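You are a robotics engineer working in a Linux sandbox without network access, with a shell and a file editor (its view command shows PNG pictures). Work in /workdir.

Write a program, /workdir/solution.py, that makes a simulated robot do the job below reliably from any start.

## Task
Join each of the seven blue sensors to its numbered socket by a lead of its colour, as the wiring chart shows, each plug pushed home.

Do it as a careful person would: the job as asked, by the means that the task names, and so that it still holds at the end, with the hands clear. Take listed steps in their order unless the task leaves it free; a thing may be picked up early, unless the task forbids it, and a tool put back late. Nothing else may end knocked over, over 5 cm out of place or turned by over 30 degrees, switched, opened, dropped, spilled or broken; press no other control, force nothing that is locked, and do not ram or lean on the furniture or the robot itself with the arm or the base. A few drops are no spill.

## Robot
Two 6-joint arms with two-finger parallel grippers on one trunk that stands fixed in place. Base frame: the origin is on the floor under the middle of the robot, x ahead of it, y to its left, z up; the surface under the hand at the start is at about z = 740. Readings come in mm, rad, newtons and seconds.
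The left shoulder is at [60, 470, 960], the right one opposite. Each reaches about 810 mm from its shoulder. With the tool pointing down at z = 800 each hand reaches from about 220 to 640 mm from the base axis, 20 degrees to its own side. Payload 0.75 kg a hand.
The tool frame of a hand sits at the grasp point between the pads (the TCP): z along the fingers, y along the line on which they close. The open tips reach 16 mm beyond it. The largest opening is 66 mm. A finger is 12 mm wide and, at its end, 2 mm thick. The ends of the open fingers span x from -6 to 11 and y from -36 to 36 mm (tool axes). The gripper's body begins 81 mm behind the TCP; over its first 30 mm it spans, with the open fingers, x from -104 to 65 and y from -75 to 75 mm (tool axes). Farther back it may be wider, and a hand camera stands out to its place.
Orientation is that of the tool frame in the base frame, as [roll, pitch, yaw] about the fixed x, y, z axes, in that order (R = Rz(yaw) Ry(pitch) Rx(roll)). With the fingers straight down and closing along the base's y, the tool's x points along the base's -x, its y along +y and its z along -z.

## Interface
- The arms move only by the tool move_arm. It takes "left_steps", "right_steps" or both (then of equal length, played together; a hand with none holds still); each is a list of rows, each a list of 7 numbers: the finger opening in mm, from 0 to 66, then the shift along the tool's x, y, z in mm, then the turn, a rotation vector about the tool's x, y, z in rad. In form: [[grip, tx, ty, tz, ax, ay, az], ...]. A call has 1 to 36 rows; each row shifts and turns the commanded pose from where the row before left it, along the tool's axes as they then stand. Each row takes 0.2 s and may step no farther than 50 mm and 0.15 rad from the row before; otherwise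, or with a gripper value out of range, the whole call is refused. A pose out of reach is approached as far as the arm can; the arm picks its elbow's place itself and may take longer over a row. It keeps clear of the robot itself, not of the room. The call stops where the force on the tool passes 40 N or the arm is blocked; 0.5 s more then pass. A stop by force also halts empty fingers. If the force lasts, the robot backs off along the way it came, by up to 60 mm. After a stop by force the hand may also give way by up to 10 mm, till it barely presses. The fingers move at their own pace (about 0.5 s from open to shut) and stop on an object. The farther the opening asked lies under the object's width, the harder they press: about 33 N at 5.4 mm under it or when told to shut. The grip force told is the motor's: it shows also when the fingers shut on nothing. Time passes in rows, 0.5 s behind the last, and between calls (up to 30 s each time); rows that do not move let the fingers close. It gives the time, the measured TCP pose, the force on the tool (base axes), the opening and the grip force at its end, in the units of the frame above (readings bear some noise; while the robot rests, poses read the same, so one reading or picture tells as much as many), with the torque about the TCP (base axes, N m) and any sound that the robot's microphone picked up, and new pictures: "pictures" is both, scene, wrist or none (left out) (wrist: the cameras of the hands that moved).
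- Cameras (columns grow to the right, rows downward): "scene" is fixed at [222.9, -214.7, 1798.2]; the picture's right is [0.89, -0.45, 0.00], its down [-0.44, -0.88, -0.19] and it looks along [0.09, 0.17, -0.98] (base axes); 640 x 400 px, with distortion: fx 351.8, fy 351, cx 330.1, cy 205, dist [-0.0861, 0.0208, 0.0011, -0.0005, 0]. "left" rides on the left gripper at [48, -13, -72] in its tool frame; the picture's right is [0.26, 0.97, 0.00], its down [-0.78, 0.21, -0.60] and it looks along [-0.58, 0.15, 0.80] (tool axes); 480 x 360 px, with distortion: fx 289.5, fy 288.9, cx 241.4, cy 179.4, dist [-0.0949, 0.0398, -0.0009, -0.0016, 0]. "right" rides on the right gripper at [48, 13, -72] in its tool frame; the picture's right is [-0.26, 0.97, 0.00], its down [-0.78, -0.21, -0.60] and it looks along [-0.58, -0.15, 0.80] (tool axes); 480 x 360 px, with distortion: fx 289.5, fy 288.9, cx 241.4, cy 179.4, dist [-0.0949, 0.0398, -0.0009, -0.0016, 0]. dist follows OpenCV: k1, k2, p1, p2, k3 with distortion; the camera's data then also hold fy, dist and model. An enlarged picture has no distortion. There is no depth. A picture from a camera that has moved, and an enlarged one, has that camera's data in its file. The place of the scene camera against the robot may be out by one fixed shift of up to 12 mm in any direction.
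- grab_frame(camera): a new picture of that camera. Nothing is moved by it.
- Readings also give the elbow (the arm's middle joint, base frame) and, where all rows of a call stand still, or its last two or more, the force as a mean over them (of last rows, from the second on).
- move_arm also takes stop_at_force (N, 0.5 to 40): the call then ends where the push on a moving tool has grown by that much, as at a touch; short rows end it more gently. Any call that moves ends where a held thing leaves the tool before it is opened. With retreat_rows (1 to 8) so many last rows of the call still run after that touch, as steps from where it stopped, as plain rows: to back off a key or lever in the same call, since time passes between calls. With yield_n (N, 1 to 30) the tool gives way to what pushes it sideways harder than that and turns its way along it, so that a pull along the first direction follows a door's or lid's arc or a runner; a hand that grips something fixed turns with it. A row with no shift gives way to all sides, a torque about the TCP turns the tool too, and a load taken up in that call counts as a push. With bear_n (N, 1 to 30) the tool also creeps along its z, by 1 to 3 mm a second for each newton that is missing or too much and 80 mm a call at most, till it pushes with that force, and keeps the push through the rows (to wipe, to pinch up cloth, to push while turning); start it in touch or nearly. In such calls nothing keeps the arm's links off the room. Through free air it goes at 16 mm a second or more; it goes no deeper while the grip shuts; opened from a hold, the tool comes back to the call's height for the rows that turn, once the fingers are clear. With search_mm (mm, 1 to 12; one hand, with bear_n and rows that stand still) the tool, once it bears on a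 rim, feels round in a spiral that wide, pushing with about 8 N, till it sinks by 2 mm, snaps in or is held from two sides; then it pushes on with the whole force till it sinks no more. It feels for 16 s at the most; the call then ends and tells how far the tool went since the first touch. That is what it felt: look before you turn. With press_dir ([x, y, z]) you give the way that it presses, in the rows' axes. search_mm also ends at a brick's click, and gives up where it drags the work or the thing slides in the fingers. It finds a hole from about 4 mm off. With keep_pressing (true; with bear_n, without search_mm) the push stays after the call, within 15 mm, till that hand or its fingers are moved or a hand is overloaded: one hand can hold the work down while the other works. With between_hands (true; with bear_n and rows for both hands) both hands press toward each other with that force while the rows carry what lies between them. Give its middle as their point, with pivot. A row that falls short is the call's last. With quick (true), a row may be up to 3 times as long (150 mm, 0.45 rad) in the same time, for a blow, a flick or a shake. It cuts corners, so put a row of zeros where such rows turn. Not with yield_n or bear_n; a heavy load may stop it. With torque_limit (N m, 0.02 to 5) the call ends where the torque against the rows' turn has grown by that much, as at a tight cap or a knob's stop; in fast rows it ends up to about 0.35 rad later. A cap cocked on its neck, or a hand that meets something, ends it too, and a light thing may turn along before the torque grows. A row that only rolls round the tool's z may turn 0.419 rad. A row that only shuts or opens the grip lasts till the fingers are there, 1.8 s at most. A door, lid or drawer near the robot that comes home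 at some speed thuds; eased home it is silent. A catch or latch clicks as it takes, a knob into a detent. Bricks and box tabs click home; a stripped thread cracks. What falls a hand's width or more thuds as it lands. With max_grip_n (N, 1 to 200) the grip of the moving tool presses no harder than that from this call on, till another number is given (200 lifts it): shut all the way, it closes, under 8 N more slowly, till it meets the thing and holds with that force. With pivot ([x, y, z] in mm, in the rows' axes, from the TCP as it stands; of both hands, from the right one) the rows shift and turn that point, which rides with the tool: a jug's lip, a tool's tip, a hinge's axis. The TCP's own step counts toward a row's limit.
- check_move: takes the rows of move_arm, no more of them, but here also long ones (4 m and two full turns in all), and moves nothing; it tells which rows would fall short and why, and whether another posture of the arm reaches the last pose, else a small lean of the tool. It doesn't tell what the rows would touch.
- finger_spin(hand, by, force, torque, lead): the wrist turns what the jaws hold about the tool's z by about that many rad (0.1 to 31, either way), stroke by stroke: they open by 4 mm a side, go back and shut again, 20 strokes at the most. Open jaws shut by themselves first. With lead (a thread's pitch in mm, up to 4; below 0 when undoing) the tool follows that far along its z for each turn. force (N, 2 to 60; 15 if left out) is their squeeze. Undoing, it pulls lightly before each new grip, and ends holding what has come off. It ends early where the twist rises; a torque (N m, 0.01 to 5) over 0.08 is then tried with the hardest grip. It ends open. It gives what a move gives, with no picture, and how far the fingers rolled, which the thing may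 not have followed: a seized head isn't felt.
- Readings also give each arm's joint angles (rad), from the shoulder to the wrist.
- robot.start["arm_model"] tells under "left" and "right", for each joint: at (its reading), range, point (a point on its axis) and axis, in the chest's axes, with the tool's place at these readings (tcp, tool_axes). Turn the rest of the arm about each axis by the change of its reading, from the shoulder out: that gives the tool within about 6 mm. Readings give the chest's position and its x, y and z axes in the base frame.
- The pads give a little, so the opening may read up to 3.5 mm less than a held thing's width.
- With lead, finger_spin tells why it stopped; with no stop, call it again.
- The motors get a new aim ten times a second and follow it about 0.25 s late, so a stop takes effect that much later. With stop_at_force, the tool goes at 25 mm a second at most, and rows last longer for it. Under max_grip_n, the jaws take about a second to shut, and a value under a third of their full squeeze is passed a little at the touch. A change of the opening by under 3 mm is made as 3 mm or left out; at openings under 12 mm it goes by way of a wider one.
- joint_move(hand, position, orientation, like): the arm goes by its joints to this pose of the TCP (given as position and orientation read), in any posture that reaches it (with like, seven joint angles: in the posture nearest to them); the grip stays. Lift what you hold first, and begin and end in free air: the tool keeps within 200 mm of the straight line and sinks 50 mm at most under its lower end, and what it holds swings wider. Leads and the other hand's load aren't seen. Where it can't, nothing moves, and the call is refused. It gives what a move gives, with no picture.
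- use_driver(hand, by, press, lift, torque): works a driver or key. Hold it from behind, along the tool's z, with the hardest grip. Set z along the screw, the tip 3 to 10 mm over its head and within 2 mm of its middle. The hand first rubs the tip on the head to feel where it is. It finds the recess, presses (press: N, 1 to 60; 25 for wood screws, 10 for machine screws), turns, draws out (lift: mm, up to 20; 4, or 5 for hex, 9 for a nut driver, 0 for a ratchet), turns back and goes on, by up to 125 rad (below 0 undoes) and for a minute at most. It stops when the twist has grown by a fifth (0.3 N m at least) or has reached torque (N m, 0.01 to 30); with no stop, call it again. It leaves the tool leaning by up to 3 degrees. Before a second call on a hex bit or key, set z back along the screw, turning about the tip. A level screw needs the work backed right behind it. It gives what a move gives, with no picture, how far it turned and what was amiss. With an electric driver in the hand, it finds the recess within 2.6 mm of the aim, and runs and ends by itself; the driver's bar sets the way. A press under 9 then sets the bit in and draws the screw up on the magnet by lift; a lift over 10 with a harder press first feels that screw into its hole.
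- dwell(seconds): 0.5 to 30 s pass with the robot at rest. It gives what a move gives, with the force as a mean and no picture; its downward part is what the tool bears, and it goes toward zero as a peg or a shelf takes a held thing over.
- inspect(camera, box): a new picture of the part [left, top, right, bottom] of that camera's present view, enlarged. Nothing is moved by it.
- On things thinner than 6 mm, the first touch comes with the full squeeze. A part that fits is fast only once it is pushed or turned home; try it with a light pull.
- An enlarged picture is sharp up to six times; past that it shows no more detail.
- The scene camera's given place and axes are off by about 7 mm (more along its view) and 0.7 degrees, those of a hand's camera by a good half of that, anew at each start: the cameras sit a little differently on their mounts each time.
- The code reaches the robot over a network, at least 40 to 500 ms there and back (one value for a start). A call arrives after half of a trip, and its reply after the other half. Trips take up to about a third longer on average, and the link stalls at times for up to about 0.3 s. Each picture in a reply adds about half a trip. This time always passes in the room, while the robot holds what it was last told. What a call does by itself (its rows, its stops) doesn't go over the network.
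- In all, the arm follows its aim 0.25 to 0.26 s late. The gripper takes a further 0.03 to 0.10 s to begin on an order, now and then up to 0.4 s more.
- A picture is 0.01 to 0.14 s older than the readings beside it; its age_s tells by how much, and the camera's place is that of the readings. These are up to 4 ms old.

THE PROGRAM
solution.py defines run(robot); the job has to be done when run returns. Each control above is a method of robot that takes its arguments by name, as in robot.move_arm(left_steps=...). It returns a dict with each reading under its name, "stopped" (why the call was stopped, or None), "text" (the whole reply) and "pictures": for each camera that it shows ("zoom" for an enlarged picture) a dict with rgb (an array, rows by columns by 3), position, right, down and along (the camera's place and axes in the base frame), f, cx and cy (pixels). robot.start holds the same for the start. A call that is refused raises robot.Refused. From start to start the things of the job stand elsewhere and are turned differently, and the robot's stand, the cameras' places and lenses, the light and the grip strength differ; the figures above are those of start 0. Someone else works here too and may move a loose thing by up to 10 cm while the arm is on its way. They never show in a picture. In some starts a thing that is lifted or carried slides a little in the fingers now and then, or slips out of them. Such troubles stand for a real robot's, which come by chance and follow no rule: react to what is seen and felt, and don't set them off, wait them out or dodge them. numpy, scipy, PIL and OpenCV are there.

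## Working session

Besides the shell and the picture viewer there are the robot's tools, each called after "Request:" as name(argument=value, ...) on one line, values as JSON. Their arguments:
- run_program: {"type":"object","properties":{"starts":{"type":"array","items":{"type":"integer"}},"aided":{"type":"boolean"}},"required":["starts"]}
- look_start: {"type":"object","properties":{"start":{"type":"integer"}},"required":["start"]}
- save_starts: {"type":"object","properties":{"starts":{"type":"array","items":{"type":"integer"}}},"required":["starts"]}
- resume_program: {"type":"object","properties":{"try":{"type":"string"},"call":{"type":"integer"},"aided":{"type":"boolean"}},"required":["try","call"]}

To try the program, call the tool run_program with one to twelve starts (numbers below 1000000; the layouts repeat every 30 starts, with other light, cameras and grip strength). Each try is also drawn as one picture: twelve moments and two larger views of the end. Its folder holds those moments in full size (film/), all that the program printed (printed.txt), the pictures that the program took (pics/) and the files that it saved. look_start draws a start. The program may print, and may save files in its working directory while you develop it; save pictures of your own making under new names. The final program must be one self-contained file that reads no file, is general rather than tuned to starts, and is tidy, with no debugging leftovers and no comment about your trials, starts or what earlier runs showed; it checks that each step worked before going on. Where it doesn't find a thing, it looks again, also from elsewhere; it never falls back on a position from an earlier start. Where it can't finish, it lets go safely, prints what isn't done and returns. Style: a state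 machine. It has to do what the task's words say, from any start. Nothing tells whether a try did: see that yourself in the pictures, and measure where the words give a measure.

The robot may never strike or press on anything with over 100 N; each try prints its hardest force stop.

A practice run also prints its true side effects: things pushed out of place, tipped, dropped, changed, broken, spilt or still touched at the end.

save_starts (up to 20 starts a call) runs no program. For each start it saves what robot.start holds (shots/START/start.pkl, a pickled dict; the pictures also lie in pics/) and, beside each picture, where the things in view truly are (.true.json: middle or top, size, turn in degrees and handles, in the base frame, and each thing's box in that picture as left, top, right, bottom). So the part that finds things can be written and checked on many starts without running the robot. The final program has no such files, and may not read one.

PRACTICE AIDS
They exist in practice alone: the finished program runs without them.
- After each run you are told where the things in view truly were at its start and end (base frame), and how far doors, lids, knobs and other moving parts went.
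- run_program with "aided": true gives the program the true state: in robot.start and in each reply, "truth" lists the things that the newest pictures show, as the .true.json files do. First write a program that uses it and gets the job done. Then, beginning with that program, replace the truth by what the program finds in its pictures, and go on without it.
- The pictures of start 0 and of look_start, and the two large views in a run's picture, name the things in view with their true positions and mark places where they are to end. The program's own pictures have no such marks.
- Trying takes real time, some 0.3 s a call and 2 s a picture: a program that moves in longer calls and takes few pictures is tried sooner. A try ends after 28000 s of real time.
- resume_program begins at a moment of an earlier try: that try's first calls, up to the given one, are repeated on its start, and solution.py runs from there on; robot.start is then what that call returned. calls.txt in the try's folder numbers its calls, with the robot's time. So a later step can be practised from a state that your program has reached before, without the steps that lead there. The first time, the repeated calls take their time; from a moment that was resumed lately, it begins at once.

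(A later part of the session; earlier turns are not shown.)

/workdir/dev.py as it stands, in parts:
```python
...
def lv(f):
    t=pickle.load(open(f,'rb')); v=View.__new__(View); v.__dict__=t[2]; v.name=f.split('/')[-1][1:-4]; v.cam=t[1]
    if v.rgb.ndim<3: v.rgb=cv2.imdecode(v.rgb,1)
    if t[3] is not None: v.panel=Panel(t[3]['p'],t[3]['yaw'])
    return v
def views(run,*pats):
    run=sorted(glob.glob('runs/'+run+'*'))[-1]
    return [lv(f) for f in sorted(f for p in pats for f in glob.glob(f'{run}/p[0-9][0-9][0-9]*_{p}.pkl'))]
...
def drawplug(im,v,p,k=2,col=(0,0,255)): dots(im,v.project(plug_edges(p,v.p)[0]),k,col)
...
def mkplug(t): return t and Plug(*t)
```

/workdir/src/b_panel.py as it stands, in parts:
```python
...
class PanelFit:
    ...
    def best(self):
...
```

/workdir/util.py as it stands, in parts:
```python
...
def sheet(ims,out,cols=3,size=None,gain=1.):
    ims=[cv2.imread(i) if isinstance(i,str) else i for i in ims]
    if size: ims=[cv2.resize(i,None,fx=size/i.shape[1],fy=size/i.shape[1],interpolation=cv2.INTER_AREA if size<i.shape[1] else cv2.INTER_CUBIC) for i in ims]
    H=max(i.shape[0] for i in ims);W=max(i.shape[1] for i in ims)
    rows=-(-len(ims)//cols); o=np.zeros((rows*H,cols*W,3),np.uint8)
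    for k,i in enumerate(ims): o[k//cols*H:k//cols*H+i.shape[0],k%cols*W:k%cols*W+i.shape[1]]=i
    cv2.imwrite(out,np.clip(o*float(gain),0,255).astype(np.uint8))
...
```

```bash
cd /workdir && ./lg 038_start64 | sed -n '/== choose_lead t[0-9]*#5[01]/,/== hang_lead/p' | cut -c1-100 | grep -v SETBACK| tr '\n' '|' | cut -c1-1800; python3 - <<'E'
from dev import *
ims=[]
for run,ns in (('038_start64',range(92,118)),('038_start66',(62,70,74))):
    for v in views(run,'plug'):
        if int(v.name[:3]) in ns and v.guess[0]=='black' and v.guess[1][2]<760 and len(ims)<10:
            k=380/v.size[0]; im=cv2.resize(v.rgb[:,:,::-1],None,fx=k,fy=k,interpolation=cv2.INTER_AREA); im=np.clip(im*min(2,200/np.percentile(im,95)),0,255).astype(np.uint8)
            drawplug(im,v,mkplug(v.best or v.guess),k,(0,0,255) if v.best else (255,0,255))
            cv2.putText(im,v.name,(4,16),0,.5,(0,255,0),1); ims.append(im)
sheet(ims,'v/a.png',5)
E
```

```text
== choose_lead t908#512|survey 0.5 s095 y0.87 y0.86 b0.69 y0.52 b0.52 b0.51 y0.47 b0.44 b0.42 b0.38 b0.36|CHOSE 5 0.5 left 66.0 black [526.9 177.8 747.2] [80.0 0.00 0.00]|== pick_up t916#521| p096| p098|== recover t938#526|== choose_lead t941#527|survey 5.0 s099 y0.88 y0.86 b0.70 y0.55 y0.53 b0.52 b0.51 b0.44 b0.42 b0.38 b0.36|CHOSE 5 5.0 left 31.0 black [526.9 177.8 747.2] [55.0 0.00 0.00]|== pick_up t947#536| p100| p102|== recover t969#541|== choose_lead t972#542|survey 7.5 s103 y0.87 y0.86 b0.69 y0.52 b0.52 b0.51 y0.47 b0.44 b0.42 b0.38 b0.36 o0.34|CHOSE 5 7.5 left 66.0 black [526.9 175.8 747.2] [80.0 0.00 0.00]|== pick_up t978#551| p104| p106|== recover t999#556|== choose_lead t1002#557|survey 9.1 s107 y0.88 y0.86 b0.69 y0.53 b0.52 b0.52 b0.44 b0.42 y0.41 b0.37 b0.35|CHOSE 5 9.1 left 66.0 black [568.0 178.5 747.2] [80.0 0.00 0.00]|==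 pick_up t1009#566| p108| p110|== recover t1030#571|== choose_lead t1033#572|survey 12.0 s111 y0.88 y0.86 b0.68 y0.55 y0.53 b0.52 b0.52 b0.44 b0.42 b0.37 b0.37|survey 12.0 s112 |survey 5.1 s113 b0.78 b0.74 y0.71 b0.55 b0.50 y0.47 b0.46 b0.42 y0.41 y0.40 b0.40 b0.34 y0.34 b0.33|CHOSE 5 5.1 left 31.0 black [566.7 176.7 747.2] [55.0 0.00 0.00]|== pick_up t1063#588| cand 0.3 0.22 [1.5 -1.16 -2.4] [0.08 1.00 -0.02]| cand 0.12 0.02 [4.5 11.9 -4.4] [0.02 0.93 -0.37]| p114|shut left 13.3 [28.6 1.09 26.9] [-0.82 0.00 -0.57]| cand 0.3 0.22 [1.07 -0.05 0.16] [0.09 1.00 -0.01]| p115|held left 13.3 [28.8 0.14 26.7] [-0.82 -0.00 -0.57] 0.22|== hang_lead t1091#597|
```

View /workdir/v/a.png

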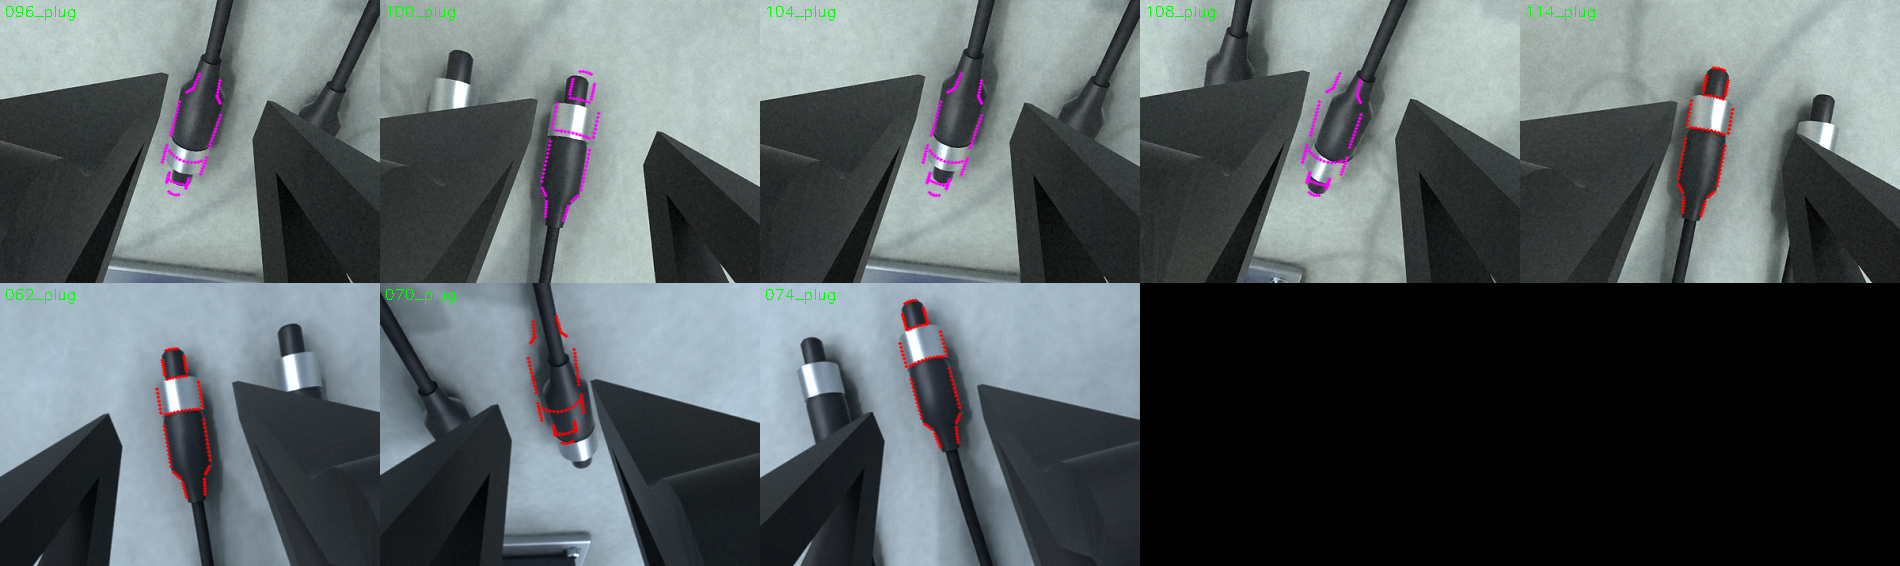

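```bash
cd /workdir && cat > t18.py <<'E'
from dev import *
for s in range(60,72):
    vs=views(f'038_start{s}','plug'); r=[]; lo=[]
    for v in vs:
        if v.guess[1][2]<750 and abs(v.guess[2][2])<.05:
            g=v.rgb[:v.size[1]//3].reshape(-1,3); r.append(np.percentile(g[:,1],70)/v.light[1])
        if not v.best or v.best[3]<.5: lo.append(f"{v.name[:3]}{v.guess[0][0]}{int(100*v.best[3]) if v.best else 0}")
    print(s,vs[0].light.round(),np.round([min(r),max(r)],2),len(vs),' '.join(lo[:16]))
E
python3 t18.py
```

```text
60 [ 64.  95. 100.] [0.9  1.33] 98 002o42 033y49 068b46 069b42 071b21 072b39 082o33 092o0
61 [100. 104. 126.] [0.89 1.29] 120 073b45 074b37 099o0 115b40
62 [101. 120. 140.] [0.82 1.02] 108 049o29 066b48 086o33 104b0 105b30 123y48
63 [ 98. 111. 132.] [0.71 1.03] 118 039b32 046b25 047b39 069o0 086b0 089b42 110y34 138y48
64 [112. 125. 133.] [0.87 1.67] 118 021o30 044b40 045b31 047b29 048b35 058y24 059y35 066y47 096b0 100b0 104b0 108b0 114b21 115b22 122b28 123b35
65 [ 95. 104. 116.] [0.87 1.39] 114 067b48 079o0 080o0 089o0
66 [ 91.  97. 113.] [0.97 1.1 ] 123 070b21 082b0 090b29 093b0 094b0 096b0 098b0 100b0 101b0 113b0 115b0 116b0 118b0 119b0 121b0 122b0
67 [115. 129. 144.] [0.95 1.41] 116 036y30 037y30 052y36 062o33 074o45 088b43 089b40 106o31 126b47 136b42 137b30 139b31 140b0
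68 [ 93. 102. 120.] [0.83 1.27] 107 027b41 046y0 063b38 066b39
69 [113. 126. 139.] [0.83 1.05] 119 055o0 076b35 097o27 125b35 126b0
70 [ 88.  96. 106.] [0.99 1.09] 62 030y39 033y36 053o27 062o0 063o0 065o0 066o0 068o0 069o0 073o0 074o0 076o0 077o0 079o0 080o0 082o0
71 [60. 80. 96.] [0.85 1.38] 93 023b22 030b46 067o0
```

```bash
cd /workdir && cat > t19.py <<'E'
from dev import *
ims=[]
for a in sys.argv[2:]:
    s,ns=a.split(':')
    for n in ns.split(','):
        v=lv(glob.glob(f'runs/{sys.argv[1]}_start{s}/p{int(n):03d}_*.pkl')[0])
        k=316/v.size[0]; im=cv2.resize(v.rgb[:,:,::-1],None,fx=k,fy=k,interpolation=cv2.INTER_AREA)
        if hasattr(v,'guess'): drawplug(im,v,mkplug(v.best or v.guess),k,(0,0,255) if v.best else (255,0,255))
        cv2.putText(im,f'{s} {n} '+(f'{v.best[3]:.2f}' if getattr(v,'best',None) else ''),(4,16),0,.5,(0,255,0),2); ims.append(im)
sheet(ims,'v/a.png',6)
E
python3 t19.py 038 60:2,69,71,82,92 61:99 62:49,104,105 63:46,69,86 64:21,47,58,122 65:79 67:36,62,137,140 68:46 69:55 71:23
```

```text
(no output)
```

View /workdir/v/a.png

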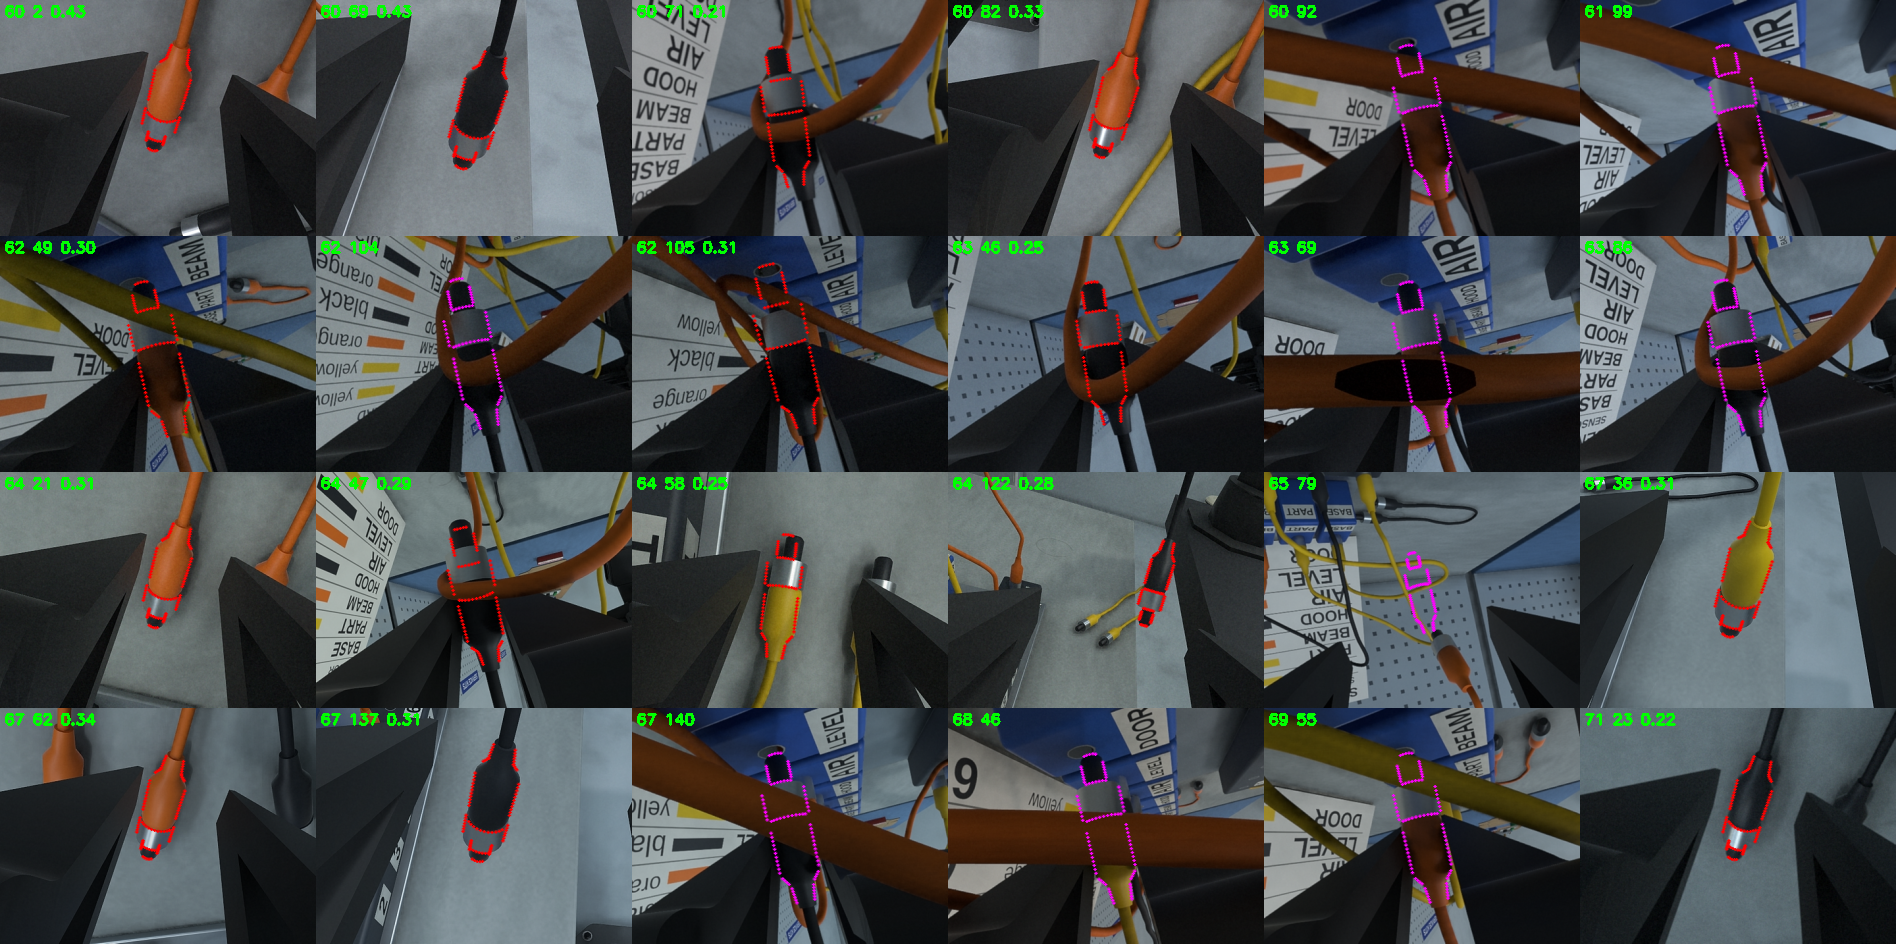

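```bash
cd /workdir && ls && wc -l src/* && cat mk lg sm && cat src/a_geom.py
```

```text
__pycache__
dev.py
k1.py
k2.py
lg
mk
old
pics
plot.py
runs
shots
show.py
sm
solution.py
src
start0
t10.py
t11.py
t12.py
t13.py
t14.py
t15.py
t16.py
t17.py
t18.py
t19.py
t3.py
t4.py
t5.py
t6.py
t7.py
t8.py
t9.py
util.py
v
  155 src/a_geom.py
  245 src/b_panel.py
  192 src/c_plug.py
  103 src/d_survey.py
  106 src/e_chart.py
  109 src/f_arm.py
  257 src/g_rig.py
  566 src/h_job.py
   62 src/z_dev.py
 1795 total
#!/bin/bash
# mk [0|1] [RUN CALL]: dev build; mk final: clean build
if [ "$1" = final ]; then cat src/[a-w]_*.py | grep -v '  #D$' > solution.py; else
R=""; if [ -n "$2" ]; then f=$(ls runs/$2*/c$(printf %04d $3)_*.ck | tail -1); echo $f; R=$(base64 -w0 $f); fi
(cat src/[a-z]_*.py src/zz_*.py 2>/dev/null; echo "FULL=${1:-1}"; echo "RESUME='$R'") > solution.py; fi
python3 -m py_compile solution.py && wc -l solution.py
#!/bin/bash
cat runs/$1*/log.txt | sed 's/right //; s/  */ /g; s/\[ /[/g; s/ \]/]/g' | cut -c1-${3:-170} | sed -n "${2:-1,\$}p"
#!/usr/bin/env python3
# sm RUN: one line per lead
import sys,glob,re
for d in sorted(glob.glob(f'runs/{sys.argv[1]}*')):
    print('##',d[5:],end=''); n=0
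    for l in open(d+'/log.txt'):
        w=l.split()
        if not w: continue
        if w[0]=='CHOSE': print(f'\n s{w[1]} {w[2][0]} c{w[3]} {w[4][0]}{w[5][:2]}',end=' ')
        elif w[0]=='==' : t=w[2]; print('swap' if w[1]=='swap' else '',end=''); st=w[1]
        elif w[0]=='peck': n+=1
        elif w[0]=='SEATED': print(f'[{n}p {t}]',end=' '); n=0
        elif w[0]=='SETBACK': print(f'\n   !{st} {t} '+' '.join(w[1:])[:48],end=' ')
        elif w[0]=='NOTE': print('{'+' '.join(w[1:])[:40]+'}',end=' ')
        elif 'Setback:' in w[0] or 'Error' in w[0]: print(f'\n   EXC {st} {t} {n}p',' '.join(w)[:130],end='')
    print()
import contextlib
import itertools

import cv2
import numpy as np
from scipy import ndimage
from scipy.optimize import least_squares, linear_sum_assignment
from scipy.spatial.transform import Rotation

HANDS = ("left", "right")
SIDE = {"left": -1, "right": 1}
UP = np.array([0.0, 0.0, 1.0])
TABLE = 740.0
DEGREE = np.pi / 180


def unit(v):
    v = np.asarray(v, float)
    return v / np.linalg.norm(v, axis=-1, keepdims=True)


def turn(rotvec):
    return cv2.Rodrigues(np.asarray(rotvec, float))[0]


def turn_of(R):
    return Rotation.from_matrix(R).as_rotvec()


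def rot(axis, a):
    c, s = np.cos(a), np.sin(a)
    if axis == 0:
        return np.array([[1, 0, 0], [0, c, -s], [0, s, c]])
    if axis == 1:
        return np.array([[c, 0, s], [0, 1, 0], [-s, 0, c]])
    return np.array([[c, -s, 0], [s, c, 0], [0, 0, 1]])


def heading(azimuth):
    return np.array([np.cos(azimuth), np.sin(azimuth), 0.0])


def leaning(azimuth, lean, side=1):
    """Tool axes with the fingers leaning from straight down toward an azimuth.
    With side 1 the hand camera is on the underside, with -1 on the upper side."""
    h = heading(azimuth)
    z = np.sin(lean) * h - np.cos(lean) * UP
    x = -side * (np.cos(lean) * h + np.sin(lean) * UP)
    return np.stack([x, np.cross(z, x), z], 1)


# ---------------------------------------------------------------- arm kinematics

UPPER_ARM = np.array([60.0, 0.0, 300.0])
FOREARM = 300.0
HAND_LENGTH = 199.7
TOOL_AT_ZERO = np.array([[0, 0, 1.0], [0, 1, 0], [-1, 0, 0]])
JOINT_LOW = np.array([-3.054, -1.815, 0.3, -3.054, -1.833, -3.054])
JOINT_HIGH = np.array([3.054, 1.222, 3.107, 3.054, 2.199, 3.054])


def shoulder(hand):
    return np.array([60.0, -470.0 * SIDE[hand], 960.0])


def forward(hand, q):
    s = SIDE[hand]
    upper = rot(2, s * q[0]) @ rot(1, q[1])
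    fore = upper @ rot(1, q[2] - np.pi / 2)
    R = fore @ rot(0, s * q[3]) @ rot(1, q[4]) @ rot(0, s * q[5]) @ TOOL_AT_ZERO
    return shoulder(hand) + upper @ UPPER_ARM + fore[:, 0] * FOREARM + R[:, 2] * HAND_LENGTH, R


def inverse(hand, p, R, bend=1):
    """Joint angles for a tool pose (bend: sign of the wrist's pitch), or None."""
    s = SIDE[hand]
    w = p - R[:, 2] * HAND_LENGTH - shoulder(hand)
    length, crook = np.linalg.norm(UPPER_ARM), np.arctan2(UPPER_ARM[0], UPPER_ARM[2])
    c = (w @ w - length ** 2 - FOREARM ** 2) / (2 * length * FOREARM)
    if abs(c) > 1:
        return None
    e = np.arccos(c)
    waist = np.arctan2(w[1], w[0])
    lift = np.arctan2(np.hypot(w[0], w[1]), w[2]) - crook - np.arctan2(
        FOREARM * np.sin(e), length + FOREARM * np.cos(e))
    M = (rot(2, waist) @ rot(1, lift + e + crook - np.pi / 2)).T @ R @ TOOL_AT_ZERO.T
    return np.array([s * waist, lift, e + crook, s * np.arctan2(bend * M[1, 0], -bend * M[2, 0]),
                     bend * np.arccos(np.clip(M[0, 0], -1, 1)),
                     s * np.arctan2(bend * M[0, 1], bend * M[0, 2])])


# ---------------------------------------------------------------- cameras

class View:
    """A picture with its camera: place p and axes R (right, down, along as columns)."""

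    def __init__(self, picture):
        self.rgb = np.asarray(picture["rgb"])
        self.p = np.array(picture["position"], float)
        u, _, v = np.linalg.svd(np.stack([picture[k] for k in ("right", "down", "along")], 1))
        self.R = u @ v
        self.f = np.array([picture["f"], picture.get("fy", picture["f"])], float)
        self.c = np.array([picture["cx"], picture["cy"]], float)
        dist = picture.get("dist")
        self.dist = np.zeros(5) if dist is None else np.array(dist, float)
        self.size = np.array(self.rgb.shape[1::-1])

    def project(self, points, pose=None):
        p, R = pose or (self.p, self.R)
        d = (np.asarray(points, float) - p) @ R
        z = np.maximum(d[..., 2], 1.0)
        x, y = np.clip(d[..., 0] / z, -3, 3), np.clip(d[..., 1] / z, -3, 3)
        k1, k2, p1, p2, _ = self.dist
        r2 = np.minimum(x * x + y * y, 2.0)
        g = 1 + k1 * r2 + k2 * r2 * r2
        return np.stack([x * g + 2 * p1 * x * y + p2 * (r2 + 2 * x * x),
                         y * g + p1 * (r2 + 2 * y * y) + 2 * p2 * x * y], -1) * self.f + self.c

    def rays(self, pixels):
        n = (np.asarray(pixels, float).reshape(-1, 1, 2) - self.c) / self.f
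        n = cv2.undistortPointsIter(n, np.eye(3), self.dist, None, None, (3, 20, 1e-8))[:, 0]
        return np.c_[n, np.ones(len(n))] @ self.R.T

    def on_level(self, pixels, z):
        d = self.rays(pixels)
        return self.p + d * ((z - self.p[2]) / d[:, 2])[:, None]

    def inside(self, pixels, margin=0):
        return ((pixels >= margin) & (pixels <= self.size - 1 - margin)).all(-1)

    def sample(self, points, image=None):
        return sample(self.rgb if image is None else image, self.project(points))


def sample(image, pixels):
    """Bilinear samples of an image at an array of pixel positions."""
    flat = np.asarray(pixels, np.float32).reshape(-1, 2)
    grid = np.zeros((-(-len(flat) // 512) * 512, 2), np.float32)
    grid[:len(flat)] = flat
    out = cv2.remap(image, grid.reshape(-1, 512, 2), None, cv2.INTER_LINEAR,
                    borderMode=cv2.BORDER_REPLICATE)
    return out.reshape(len(grid), -1)[:len(flat)].reshape(pixels.shape[:-1] + image.shape[2:])


def nudged(pose, d):
    """A pose shifted by d[:3] and turned about its own place by d[3:]."""
    return pose[0] + d[:3], turn(d[3:]) @ pose[1]


def moved(pose, shift):
    return pose[0] + shift, pose[1]


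def pose_change(a, b):
    return np.r_[b[0] - a[0], turn_of(b[1] @ a[1].T)]
```

```bash
cd /workdir && cat src/f_arm.py src/g_rig.py
```

```text
# ---------------------------------------------------------------- the arms

# Balls (x, y, z, radius) that fill the hand behind the fingers' ends, in tool axes.
HAND_BALLS = np.array([[x, y, -97, 19] for x in (-12, 12) for y in (-58, -20, 20, 58)]
                      + [[0, -17, -52, 17], [0, 17, -52, 17], [50, 0, -92, 16], [-48, 0, -108, 20],
                         [-83, -8, -100, 22], [-83, 8, -100, 22], [0, 0, -140, 36], [0, 0, -195, 38]], float)
DESK_FRONT, DESK_TOP = 182.0, 835.0


def jacobian(hand, q):
    pose = forward(hand, q)
    return np.stack([pose_change(pose, forward(hand, q + s)) / 1e-5 for s in 1e-5 * np.eye(6)], 1)


def with_tool_at(hand, q, place):
    """Joint angles with the wrist as in q that put the tool at a place, or as near as they can."""
    q = q.copy()
    for _ in range(12):
        p = forward(hand, q)[0]
        if np.linalg.norm(place - p) < 0.05:
            break
        J = np.stack([(forward(hand, q + s)[0] - p) / 1e-4 for s in 1e-4 * np.eye(6)[:3]], 1)
        q[:3] += np.clip(np.linalg.solve(J.T @ J + 200 * np.eye(3), J.T @ (place - p)), -0.3, 0.3)
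        q[:3] = np.clip(q[:3], JOINT_LOW[:3] + 0.03, JOINT_HIGH[:3] - 0.03)
    return q


def box_distance(points, low, high):
    d = np.maximum(np.asarray(low) - points, points - np.asarray(high))
    return np.linalg.norm(np.maximum(d, 0), axis=-1) + np.minimum(d.max(-1), 0)


class Arm:
    """One arm. It is steered in joint angles, each led by what friction and sag hold it back."""

    DRAG = np.array([1.8, 12.0, 6.5, 2.0, 3.0, 2.0]) * 1e-3
    SAG = np.array([0.0, 15.0, 5.0, 2.0, -1.0, 0.0]) * 1e-3
    FINE = np.array([0.5, 0.7, 0.8, 3.0, 2.0, 4.0]) * 1e-3
    STIFFNESS = np.array([55.0, 350.0, 300.0, 100.0, 48.0, 13.0]) * 1e3

    def __init__(self, start, hand, calibration):
        self.hand, self.side, self.calibration = hand, SIDE[hand], calibration
        self.take(start)
        self.told, self.opening = self.reading, 66.0
        self.lead = np.stack([-self.DRAG, self.DRAG]) - self.SAG
        view, (p, R) = View(start["pictures"][hand]), forward(hand, self.q)
        self.lens, self.mount = view, (R.T @ (view.p - p), R.T @ view.R)
        self.light = np.median(view.rgb[:len(view.rgb) // 2], axis=(0, 1))
        self.grip = self.held = None
        self.adrift = False  # a stop has left the told pose unknown

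    def take(self, reply):
        def value(name):
            return np.array(reply[f"{self.hand}_{name}"], float)

        self.reading = value("position"), Rotation.from_euler("xyz", value("orientation")).as_matrix()
        self.q = self.merged(np.delete(value("joint angles"), 2), self.reading)
        self.force, self.gap = value("contact_force"), float(value("finger_gap"))

    def merged(self, q, pose):
        """The joint angles that best agree with a reading of them and one of the tool's pose."""
        weights = 5e-4 / np.array([0.15, 0.15, 0.15, 8e-4, 8e-4, 8e-4])
        J = jacobian(self.hand, q) * weights[:, None]
        gap = pose_change(forward(self.hand, q), pose) * weights
        return q + np.linalg.solve(J.T @ J + np.eye(6), J.T @ gap)

    @property
    def holds(self):
        return self.grip is not None and self.grip.gaps[0] < self.gap < self.grip.gaps[1]

    @property
    def pose(self):
        return self.calibration.tool(self.hand, self.q)

    @property
    def camera(self):
        return self.calibration.camera(self.hand, self.q, self.mount)

    def joints(self, pose):
        """Joint angles for a pose, or None if it is out of reach."""
        q = self.calibration.joints(self.hand, *pose)
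        return q if q is not None and (q > JOINT_LOW + 0.02).all() and (q < JOINT_HIGH - 0.02).all() else None

    def placed(self, place, q=None):
        """Joint angles that take the tool to a place, with the wrist as it is, or as in q."""
        return with_tool_at(self.hand, self.q if q is None else q, np.array(place, float))

    def balls(self, q):
        """Middles and radii of balls that fill the hand and the forearm."""
        p, R = self.calibration.tool(self.hand, q)
        elbow = shoulder(self.hand) + rot(2, self.side * q[0]) @ rot(1, q[1]) @ UPPER_ARM
        forearm = np.linspace(elbow, p - R[:, 2] * HAND_LENGTH, 7)[:-1]
        return np.vstack([p + HAND_BALLS[:, :3] @ R.T, forearm]), np.r_[HAND_BALLS[:, 3], [36.0] * 6]

    def way(self, start, end, shares):
        """Joint angles on the way on which the tool goes straight and the wrist's joints turn evenly."""
        a, b = forward(self.hand, start)[0], forward(self.hand, end)[0]
        return [with_tool_at(self.hand, start + (end - start) * s, a + (b - a) * s) for s in shares]

    def led(self, q, way):
        share = 0.5 + 0.5 * np.clip(way / self.FINE, -1, 1) ** 3
        return q + self.lead[0] * (1 - share) + self.lead[1] * share

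    def learn_lead(self, goal, way):
        miss = np.clip(goal - self.q, -0.008, 0.008) * np.array([0.6, 0.7, 0.7, 0.2, 0.3, 0.2])
        self.lead[0] += miss * np.where(way < 0, 1, 0.5)
        self.lead[1] += miss * np.where(way > 0, 1, 0.5)


# ---------------------------------------------------------------- moving and looking

class Setback(Exception):
    """A step did not work out."""


class Rig:
    """Both arms and the cameras, with what is known of the things that the arms must keep off."""

    READY = np.array([0.45, -0.17, 1.65, 0.0, 1.68, 0.0])
    PARKED = np.array([2.3, -0.17, 1.65, 0.0, 1.68, 0.0])

    def __init__(self, robot):
        self.robot, self.calibration = robot, Calibration()
        self.arms = [Arm(robot.start, hand, self.calibration) for hand in HANDS]
        self.scene = View(robot.start["pictures"]["scene"])
        self.panel = self.chart = None
        self.heard = ""

    def other(self, arm):
        return self.arms[1 - self.arms.index(arm)]

    def call(self, control, **arguments):
        reply = getattr(self.robot, control)(**arguments)
        for arm in self.arms:
            arm.take(reply)
        self.heard += " ".join(line for line in reply["text"].splitlines() if line.startswith("heard"))
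        return reply

    def play(self, aims):
        """Takes each arm through its list of aims, given as joint angles or as told poses."""
        rows, told = {arm: [] for arm in aims}, {arm: arm.told for arm in aims}
        for step in zip(*aims.values()):
            poses = {arm: aim if isinstance(aim, tuple) else forward(arm.hand, aim) for arm, aim in zip(aims, step)}
            sizes = [np.linalg.norm(pose_change(told[arm], pose).reshape(2, 3), axis=1) for arm, pose in poses.items()]
            for left in range(1 + int((np.array(sizes) / [48, 0.145]).max()), 0, -1):
                for arm, pose in poses.items():
                    p, R = told[arm]
                    shift, turning = pose_change(told[arm], pose).reshape(2, 3) @ R / left
                    shift, turning = shift.round(1), turning.round(3)  # the steps that the robot takes
                    rows[arm].append([arm.opening, *shift.tolist(), *turning.tolist()])
                    told[arm] = p + R @ shift, R @ turn(turning)
        for k in range(0, max(map(len, rows.values())), 36):
            reply = self.call("move_arm", **{arm.hand + "_steps": r[k:k + 36] for arm, r in rows.items()})
            if reply["stopped"]:
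                for arm in aims:
                    arm.told, arm.adrift = arm.reading, True
                raise Setback(f"the arm was stopped ({reply['stopped']})")
        for arm in aims:
            arm.told = told[arm]
        self.check_grips()

    def check_grips(self):
        for arm in self.arms:
            if arm.grip and not arm.holds:
                raise Setback(f"the {arm.hand} hand doesn't hold the lead")

    def reach(self, arm, goal):
        """Joint angles for a goal that is given as a pose or as joint angles."""
        q = arm.joints(goal) if isinstance(goal, tuple) else goal
        if q is None:
            raise Setback(f"the {arm.hand} arm can't reach there")
        return q

    def go(self, goals, speed=150.0, smooth=False):
        """Moves arms straight to their goals, together; smoothly, for a hanging lead's sake."""
        ends = {arm: self.reach(arm, goal) for arm, goal in goals.items()}
        seconds = max(max(np.linalg.norm(forward(arm.hand, q)[0] - arm.reading[0]) / speed,
                          abs(q - arm.q).max() * 300 / speed) for arm, q in ends.items())
        count = int(np.clip(seconds / 0.2, 21, 36)) if smooth else 1 + int(seconds / 0.2)
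        shares = np.arange(1, count + 1) / count
        if smooth:
            shares -= np.sin(2 * np.pi * shares) / (2 * np.pi)
        aims = {}
        for arm, q in ends.items():
            way = arm.way(arm.q, q, shares[:-1]) + [q]
            aims[arm] = [arm.led(b, b - a) for a, b in zip([arm.q] + way, way)]
        self.play(aims)

    def clearance(self, arm, q):
        """How far the arm stays from the bench, the desk, the panel, the chart and the other arm."""
        middles, radii = arm.balls(q)
        others, their_radii = self.other(arm).balls(self.other(arm).q)
        gaps = [middles[:, 2] - TABLE, box_distance(middles, (-300, -650, 0), (DESK_FRONT, 650, DESK_TOP)),
                (np.linalg.norm(middles[:, None] - others, axis=2) - their_radii).min(1)]
        gaps += [thing.distance(middles) for thing in (self.panel, self.chart) if thing]
        return (np.min(gaps, axis=0) - radii).min()

    def travel(self, arm, goal):
        """Moves an empty hand to a goal, by a way that keeps clear of things."""
        end = self.reach(arm, goal)
        if arm.q[0] > 2.0:
            self.swing(arm, self.READY)
        a, b = arm.reading[0], forward(arm.hand, end)[0]
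        wanted = min(self.clearance(arm, arm.q) - 3, self.clearance(arm, end) - 3, 25)
        best = None
        for level, aside in ((0, 0), (950, 0), (1050, 0), (1050, 120), (1150, 120), (1100, 240)):
            stops = [arm.q, end]
            if level:
                shift = np.array([0, -arm.side * aside, 0])
                stops[1:1] = [arm.placed(np.r_[p[:2], max(p[2], level)] + shift, q) for q, p in ((arm.q, a), (end, b))]
            room = min(self.clearance(arm, q) for pair in zip(stops, stops[1:])
                       for q in arm.way(*pair, np.linspace(0, 1, 9)))
            if best is None or room > best[0]:
                best = room, stops
            if room >= wanted:
                break
        for q in best[1][1:]:
            if abs(q - arm.q).max() > 0.03 or q is end:
                self.go({arm: q})

    def swing(self, arm, q):
        """A joint move through free air, after which the told pose is known exactly."""
        p, R = forward(arm.hand, q)
        reply = self.call("joint_move", hand=arm.hand, position=p.tolist(), like=np.insert(q, 2, 0).tolist(),
                          orientation=Rotation.from_matrix(R).as_euler("xyz").tolist())
        arm.adrift = bool(reply["stopped"])
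        arm.told = arm.reading if arm.adrift else (p, R)
        if arm.adrift:
            raise Setback(f"the arm was stopped ({reply['stopped']})")

    def look_at(self, arm, point, azimuth, lean, distance):
        """Brings a point into the half of the hand camera's picture that the fingers leave free."""
        R = leaning(arm.side * azimuth * DEGREE, lean * DEGREE)
        place = point - R @ (unit(arm.mount[1] @ [0, -0.36, 1]) * distance + arm.mount[0])
        for _ in range(30):
            q = arm.joints((place, R))
            if q is not None and q[2] > 0.5:
                break
            place = place + 10 * unit((shoulder(arm.hand) + [200, 0, 0] - place) * [1, 1, 0])
        arm.opening = 8.0
        self.travel(arm, (place, R))

    def park(self, arm):
        """Takes an arm back over the robot's desk, out of the scene camera's way."""
        if arm.q[0] < 2.0:
            self.travel(arm, self.READY)
            self.swing(arm, self.PARKED)

    def creep(self, arm, pose):
        """A short move that also learns how far each joint has to be led."""
        goal = self.reach(arm, pose)
        way = goal - arm.q
        self.play({arm: [arm.led(goal, way)]})
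        arm.learn_lead(goal, way)

    def settle(self, arm, pose, within, point=(0, 0, 0), tries=8):
        """Creeps up to a pose, till a point of the tool is within these distances (level, height)."""
        for _ in range(tries):
            p, R = arm.pose
            miss = p + R @ point - pose[0] - pose[1] @ point
            if np.hypot(*miss[:2]) < within[0] and abs(miss[2]) < within[1]:
                return
            self.creep(arm, pose)

    def peck(self, arm, told):
        """Lifts the tool and lets it down to a told pose, always by the same way, so that the
        joints' friction holds it back alike each time."""
        across = unit(np.cross(UP, told[0] - shoulder(arm.hand)))
        way = np.array([(4, 34), (9, 35), (8, 28), (5, 22), (2.5, 16), (0, 10), (0, 5), (0, 0)]) @ [across, UP]
        raised = inverse(arm.hand, *told) - [0, 0.045, 0, 0, 0, 0]
        self.play({arm: [raised] + [moved(told, shift) for shift in way]})

    def press(self, arm, told, force):
        """Aims beyond a told pose by as much as makes the tool push with this force."""
        J = jacobian(arm.hand, arm.q)
        aim = nudged(told, J @ (J[:3].T @ force / arm.STIFFNESS))
        self.play({arm: [aim, aim]})

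    def set_fingers(self, arm, opening):
        arm.opening = float(opening)
        self.call("move_arm", **{arm.hand + "_steps": [[arm.opening] + [0.0] * 6]})

    def picture(self, arm=None, corner=None, zoom=1.0):
        """A picture from an arm's camera or the scene camera, or the part from a corner on, enlarged."""
        lens, name = (arm.lens, arm.hand) if arm else (self.scene, "scene")
        if zoom < 1.1:
            view = View(self.robot.grab_frame(camera=name)["pictures"][name])
        else:
            size = lens.size / zoom
            corner = np.clip(corner, 0, lens.size - size)
            box = np.round(np.r_[corner, corner + size]).astype(int).tolist()
            view = View(self.robot.inspect(camera=name, box=box)["pictures"]["zoom"])
        if arm:
            R = view.R @ arm.mount[1].T
            arm.q = arm.merged(arm.q, (view.p - R @ arm.mount[0], R))
        view.p, view.R = arm.camera if arm else (self.scene.p, self.scene.R)
        return view

    def close_up(self, arm, point, radius):
        """A picture of all that lies within a radius of a point."""
        lens, pose = (arm.lens, arm.camera) if arm else (self.scene, (self.scene.p, self.scene.R))
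        pixels = lens.project(point + radius * np.vstack([pose[1].T[:2], -pose[1].T[:2]]), pose)
        zoom = min((lens.size / np.ptp(pixels, axis=0)).min(), 6.0)
        return self.picture(arm, (pixels.min(0) + pixels.max(0) - lens.size / zoom) / 2, zoom)

    def cover(self, points, zoom):
        """Enlarged scene pictures that together show all these points."""
        views, size = [], self.scene.size / zoom
        pixels = self.scene.project(points)
        pixels = pixels[self.scene.inside(pixels, 3)]
        while len(pixels):
            first = pixels[pixels[:, 0].argmin()]
            corners = np.clip(first - 3 - np.outer(np.linspace(0, 1, 9), [0, size[1] - 6]), 0, self.scene.size - size)
            shown = (abs(pixels - corners[:, None] - size / 2) <= size / 2 - 2).all(2)
            k = shown.sum(1).argmax()
            views.append(self.picture(None, corners[k], zoom))
            pixels = pixels[~shown[k]]
        return views

    def free_half(self, arm):
        """Two enlarged pictures that show what lies beyond a hand's fingers."""
        return [self.picture(arm, (share * arm.lens.size[0], 0), 2.0) for share in (0, 0.5)]

    def sight(self, arm, enough=45):
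        """Corrects the calibration by an arm's picture of the panel. Returns the picture with the
        camera's pose as the picture itself tells it, or None if it doesn't show the panel."""
        view = self.picture(arm)
        J, spread = self.calibration.spread(arm.hand, arm.q, arm.mount)
        fit = PanelFit(view, self.panel, spread + np.diag(np.r_[[1.5] * 3, [0.006] * 3] ** 2))
        d, _, count = fit.best()
        log("sight", arm.hand, count, d * DEG)  #D
        keepsight(view, d, count >= enough, arm)  #D
        if count < enough:
            return None
        held = arm.held and arm.held.carried(arm.pose).seen_from(arm.camera)
        self.calibration.learn(J, spread, *fit_pose(view, spread, *fit.edges(d, 2), 0.6, d)[:2])
        arm.held = held and held.carried(arm.camera).seen_from(arm.pose)
        view.p, view.R = nudged((view.p, view.R), d)
        return view

    def find_plug(self, arm, guess, reaches, swing, lying=False, held=False):
        """Looks for a plug near a guess with an arm's camera. The reaches are sideways, along the plug
        and toward the camera. Returns None if it isn't there."""
        middle = guess.at(31.0)
        view = self.close_up(arm, guess.at(24.0), max(reaches[0] + 20, reaches[1] + 32))
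        distance = np.linalg.norm(middle - view.p)
        front = UP if lying else unit(np.cross(guess.axis, np.cross(view.p - middle, guess.axis)))
        side = unit(np.cross(front, guess.axis))
        middles = lattice(middle, (side, guess.axis, front if lying else unit(view.p - middle)), reaches,
                          (1.5, 2.0, 0.08 * distance))
        axes = unit(lattice(guess.axis, (side, front), (0.1, swing) if held else (swing, 0), (0.12, 0.2)))
        finder = PlugFinder(view, arm.light, view.f[0] / distance)
        spread = np.diag([16.0, 16.0, 4.0]) if lying else 0.06 * distance
        best = None
        for rough in finder.best(guess.colour, middles, axes, 3, held):
            plug = fit_plug(view, rough, rough, spread, 0.25)
            plug.score *= finder.scores(plug.colour, plug.tip[None], plug.axis[None], held)[0]
            log("   cand", round(rough.score, 2), round(plug.score, 2), plug.at(31.0) - middle, plug.axis)  #D
            if plug.score > (best.score if best else 0.2):
                best = plug
            if plug.score > 0.55:
                break
        keep(view, guess, best, arm.light)  #D
        return best
```

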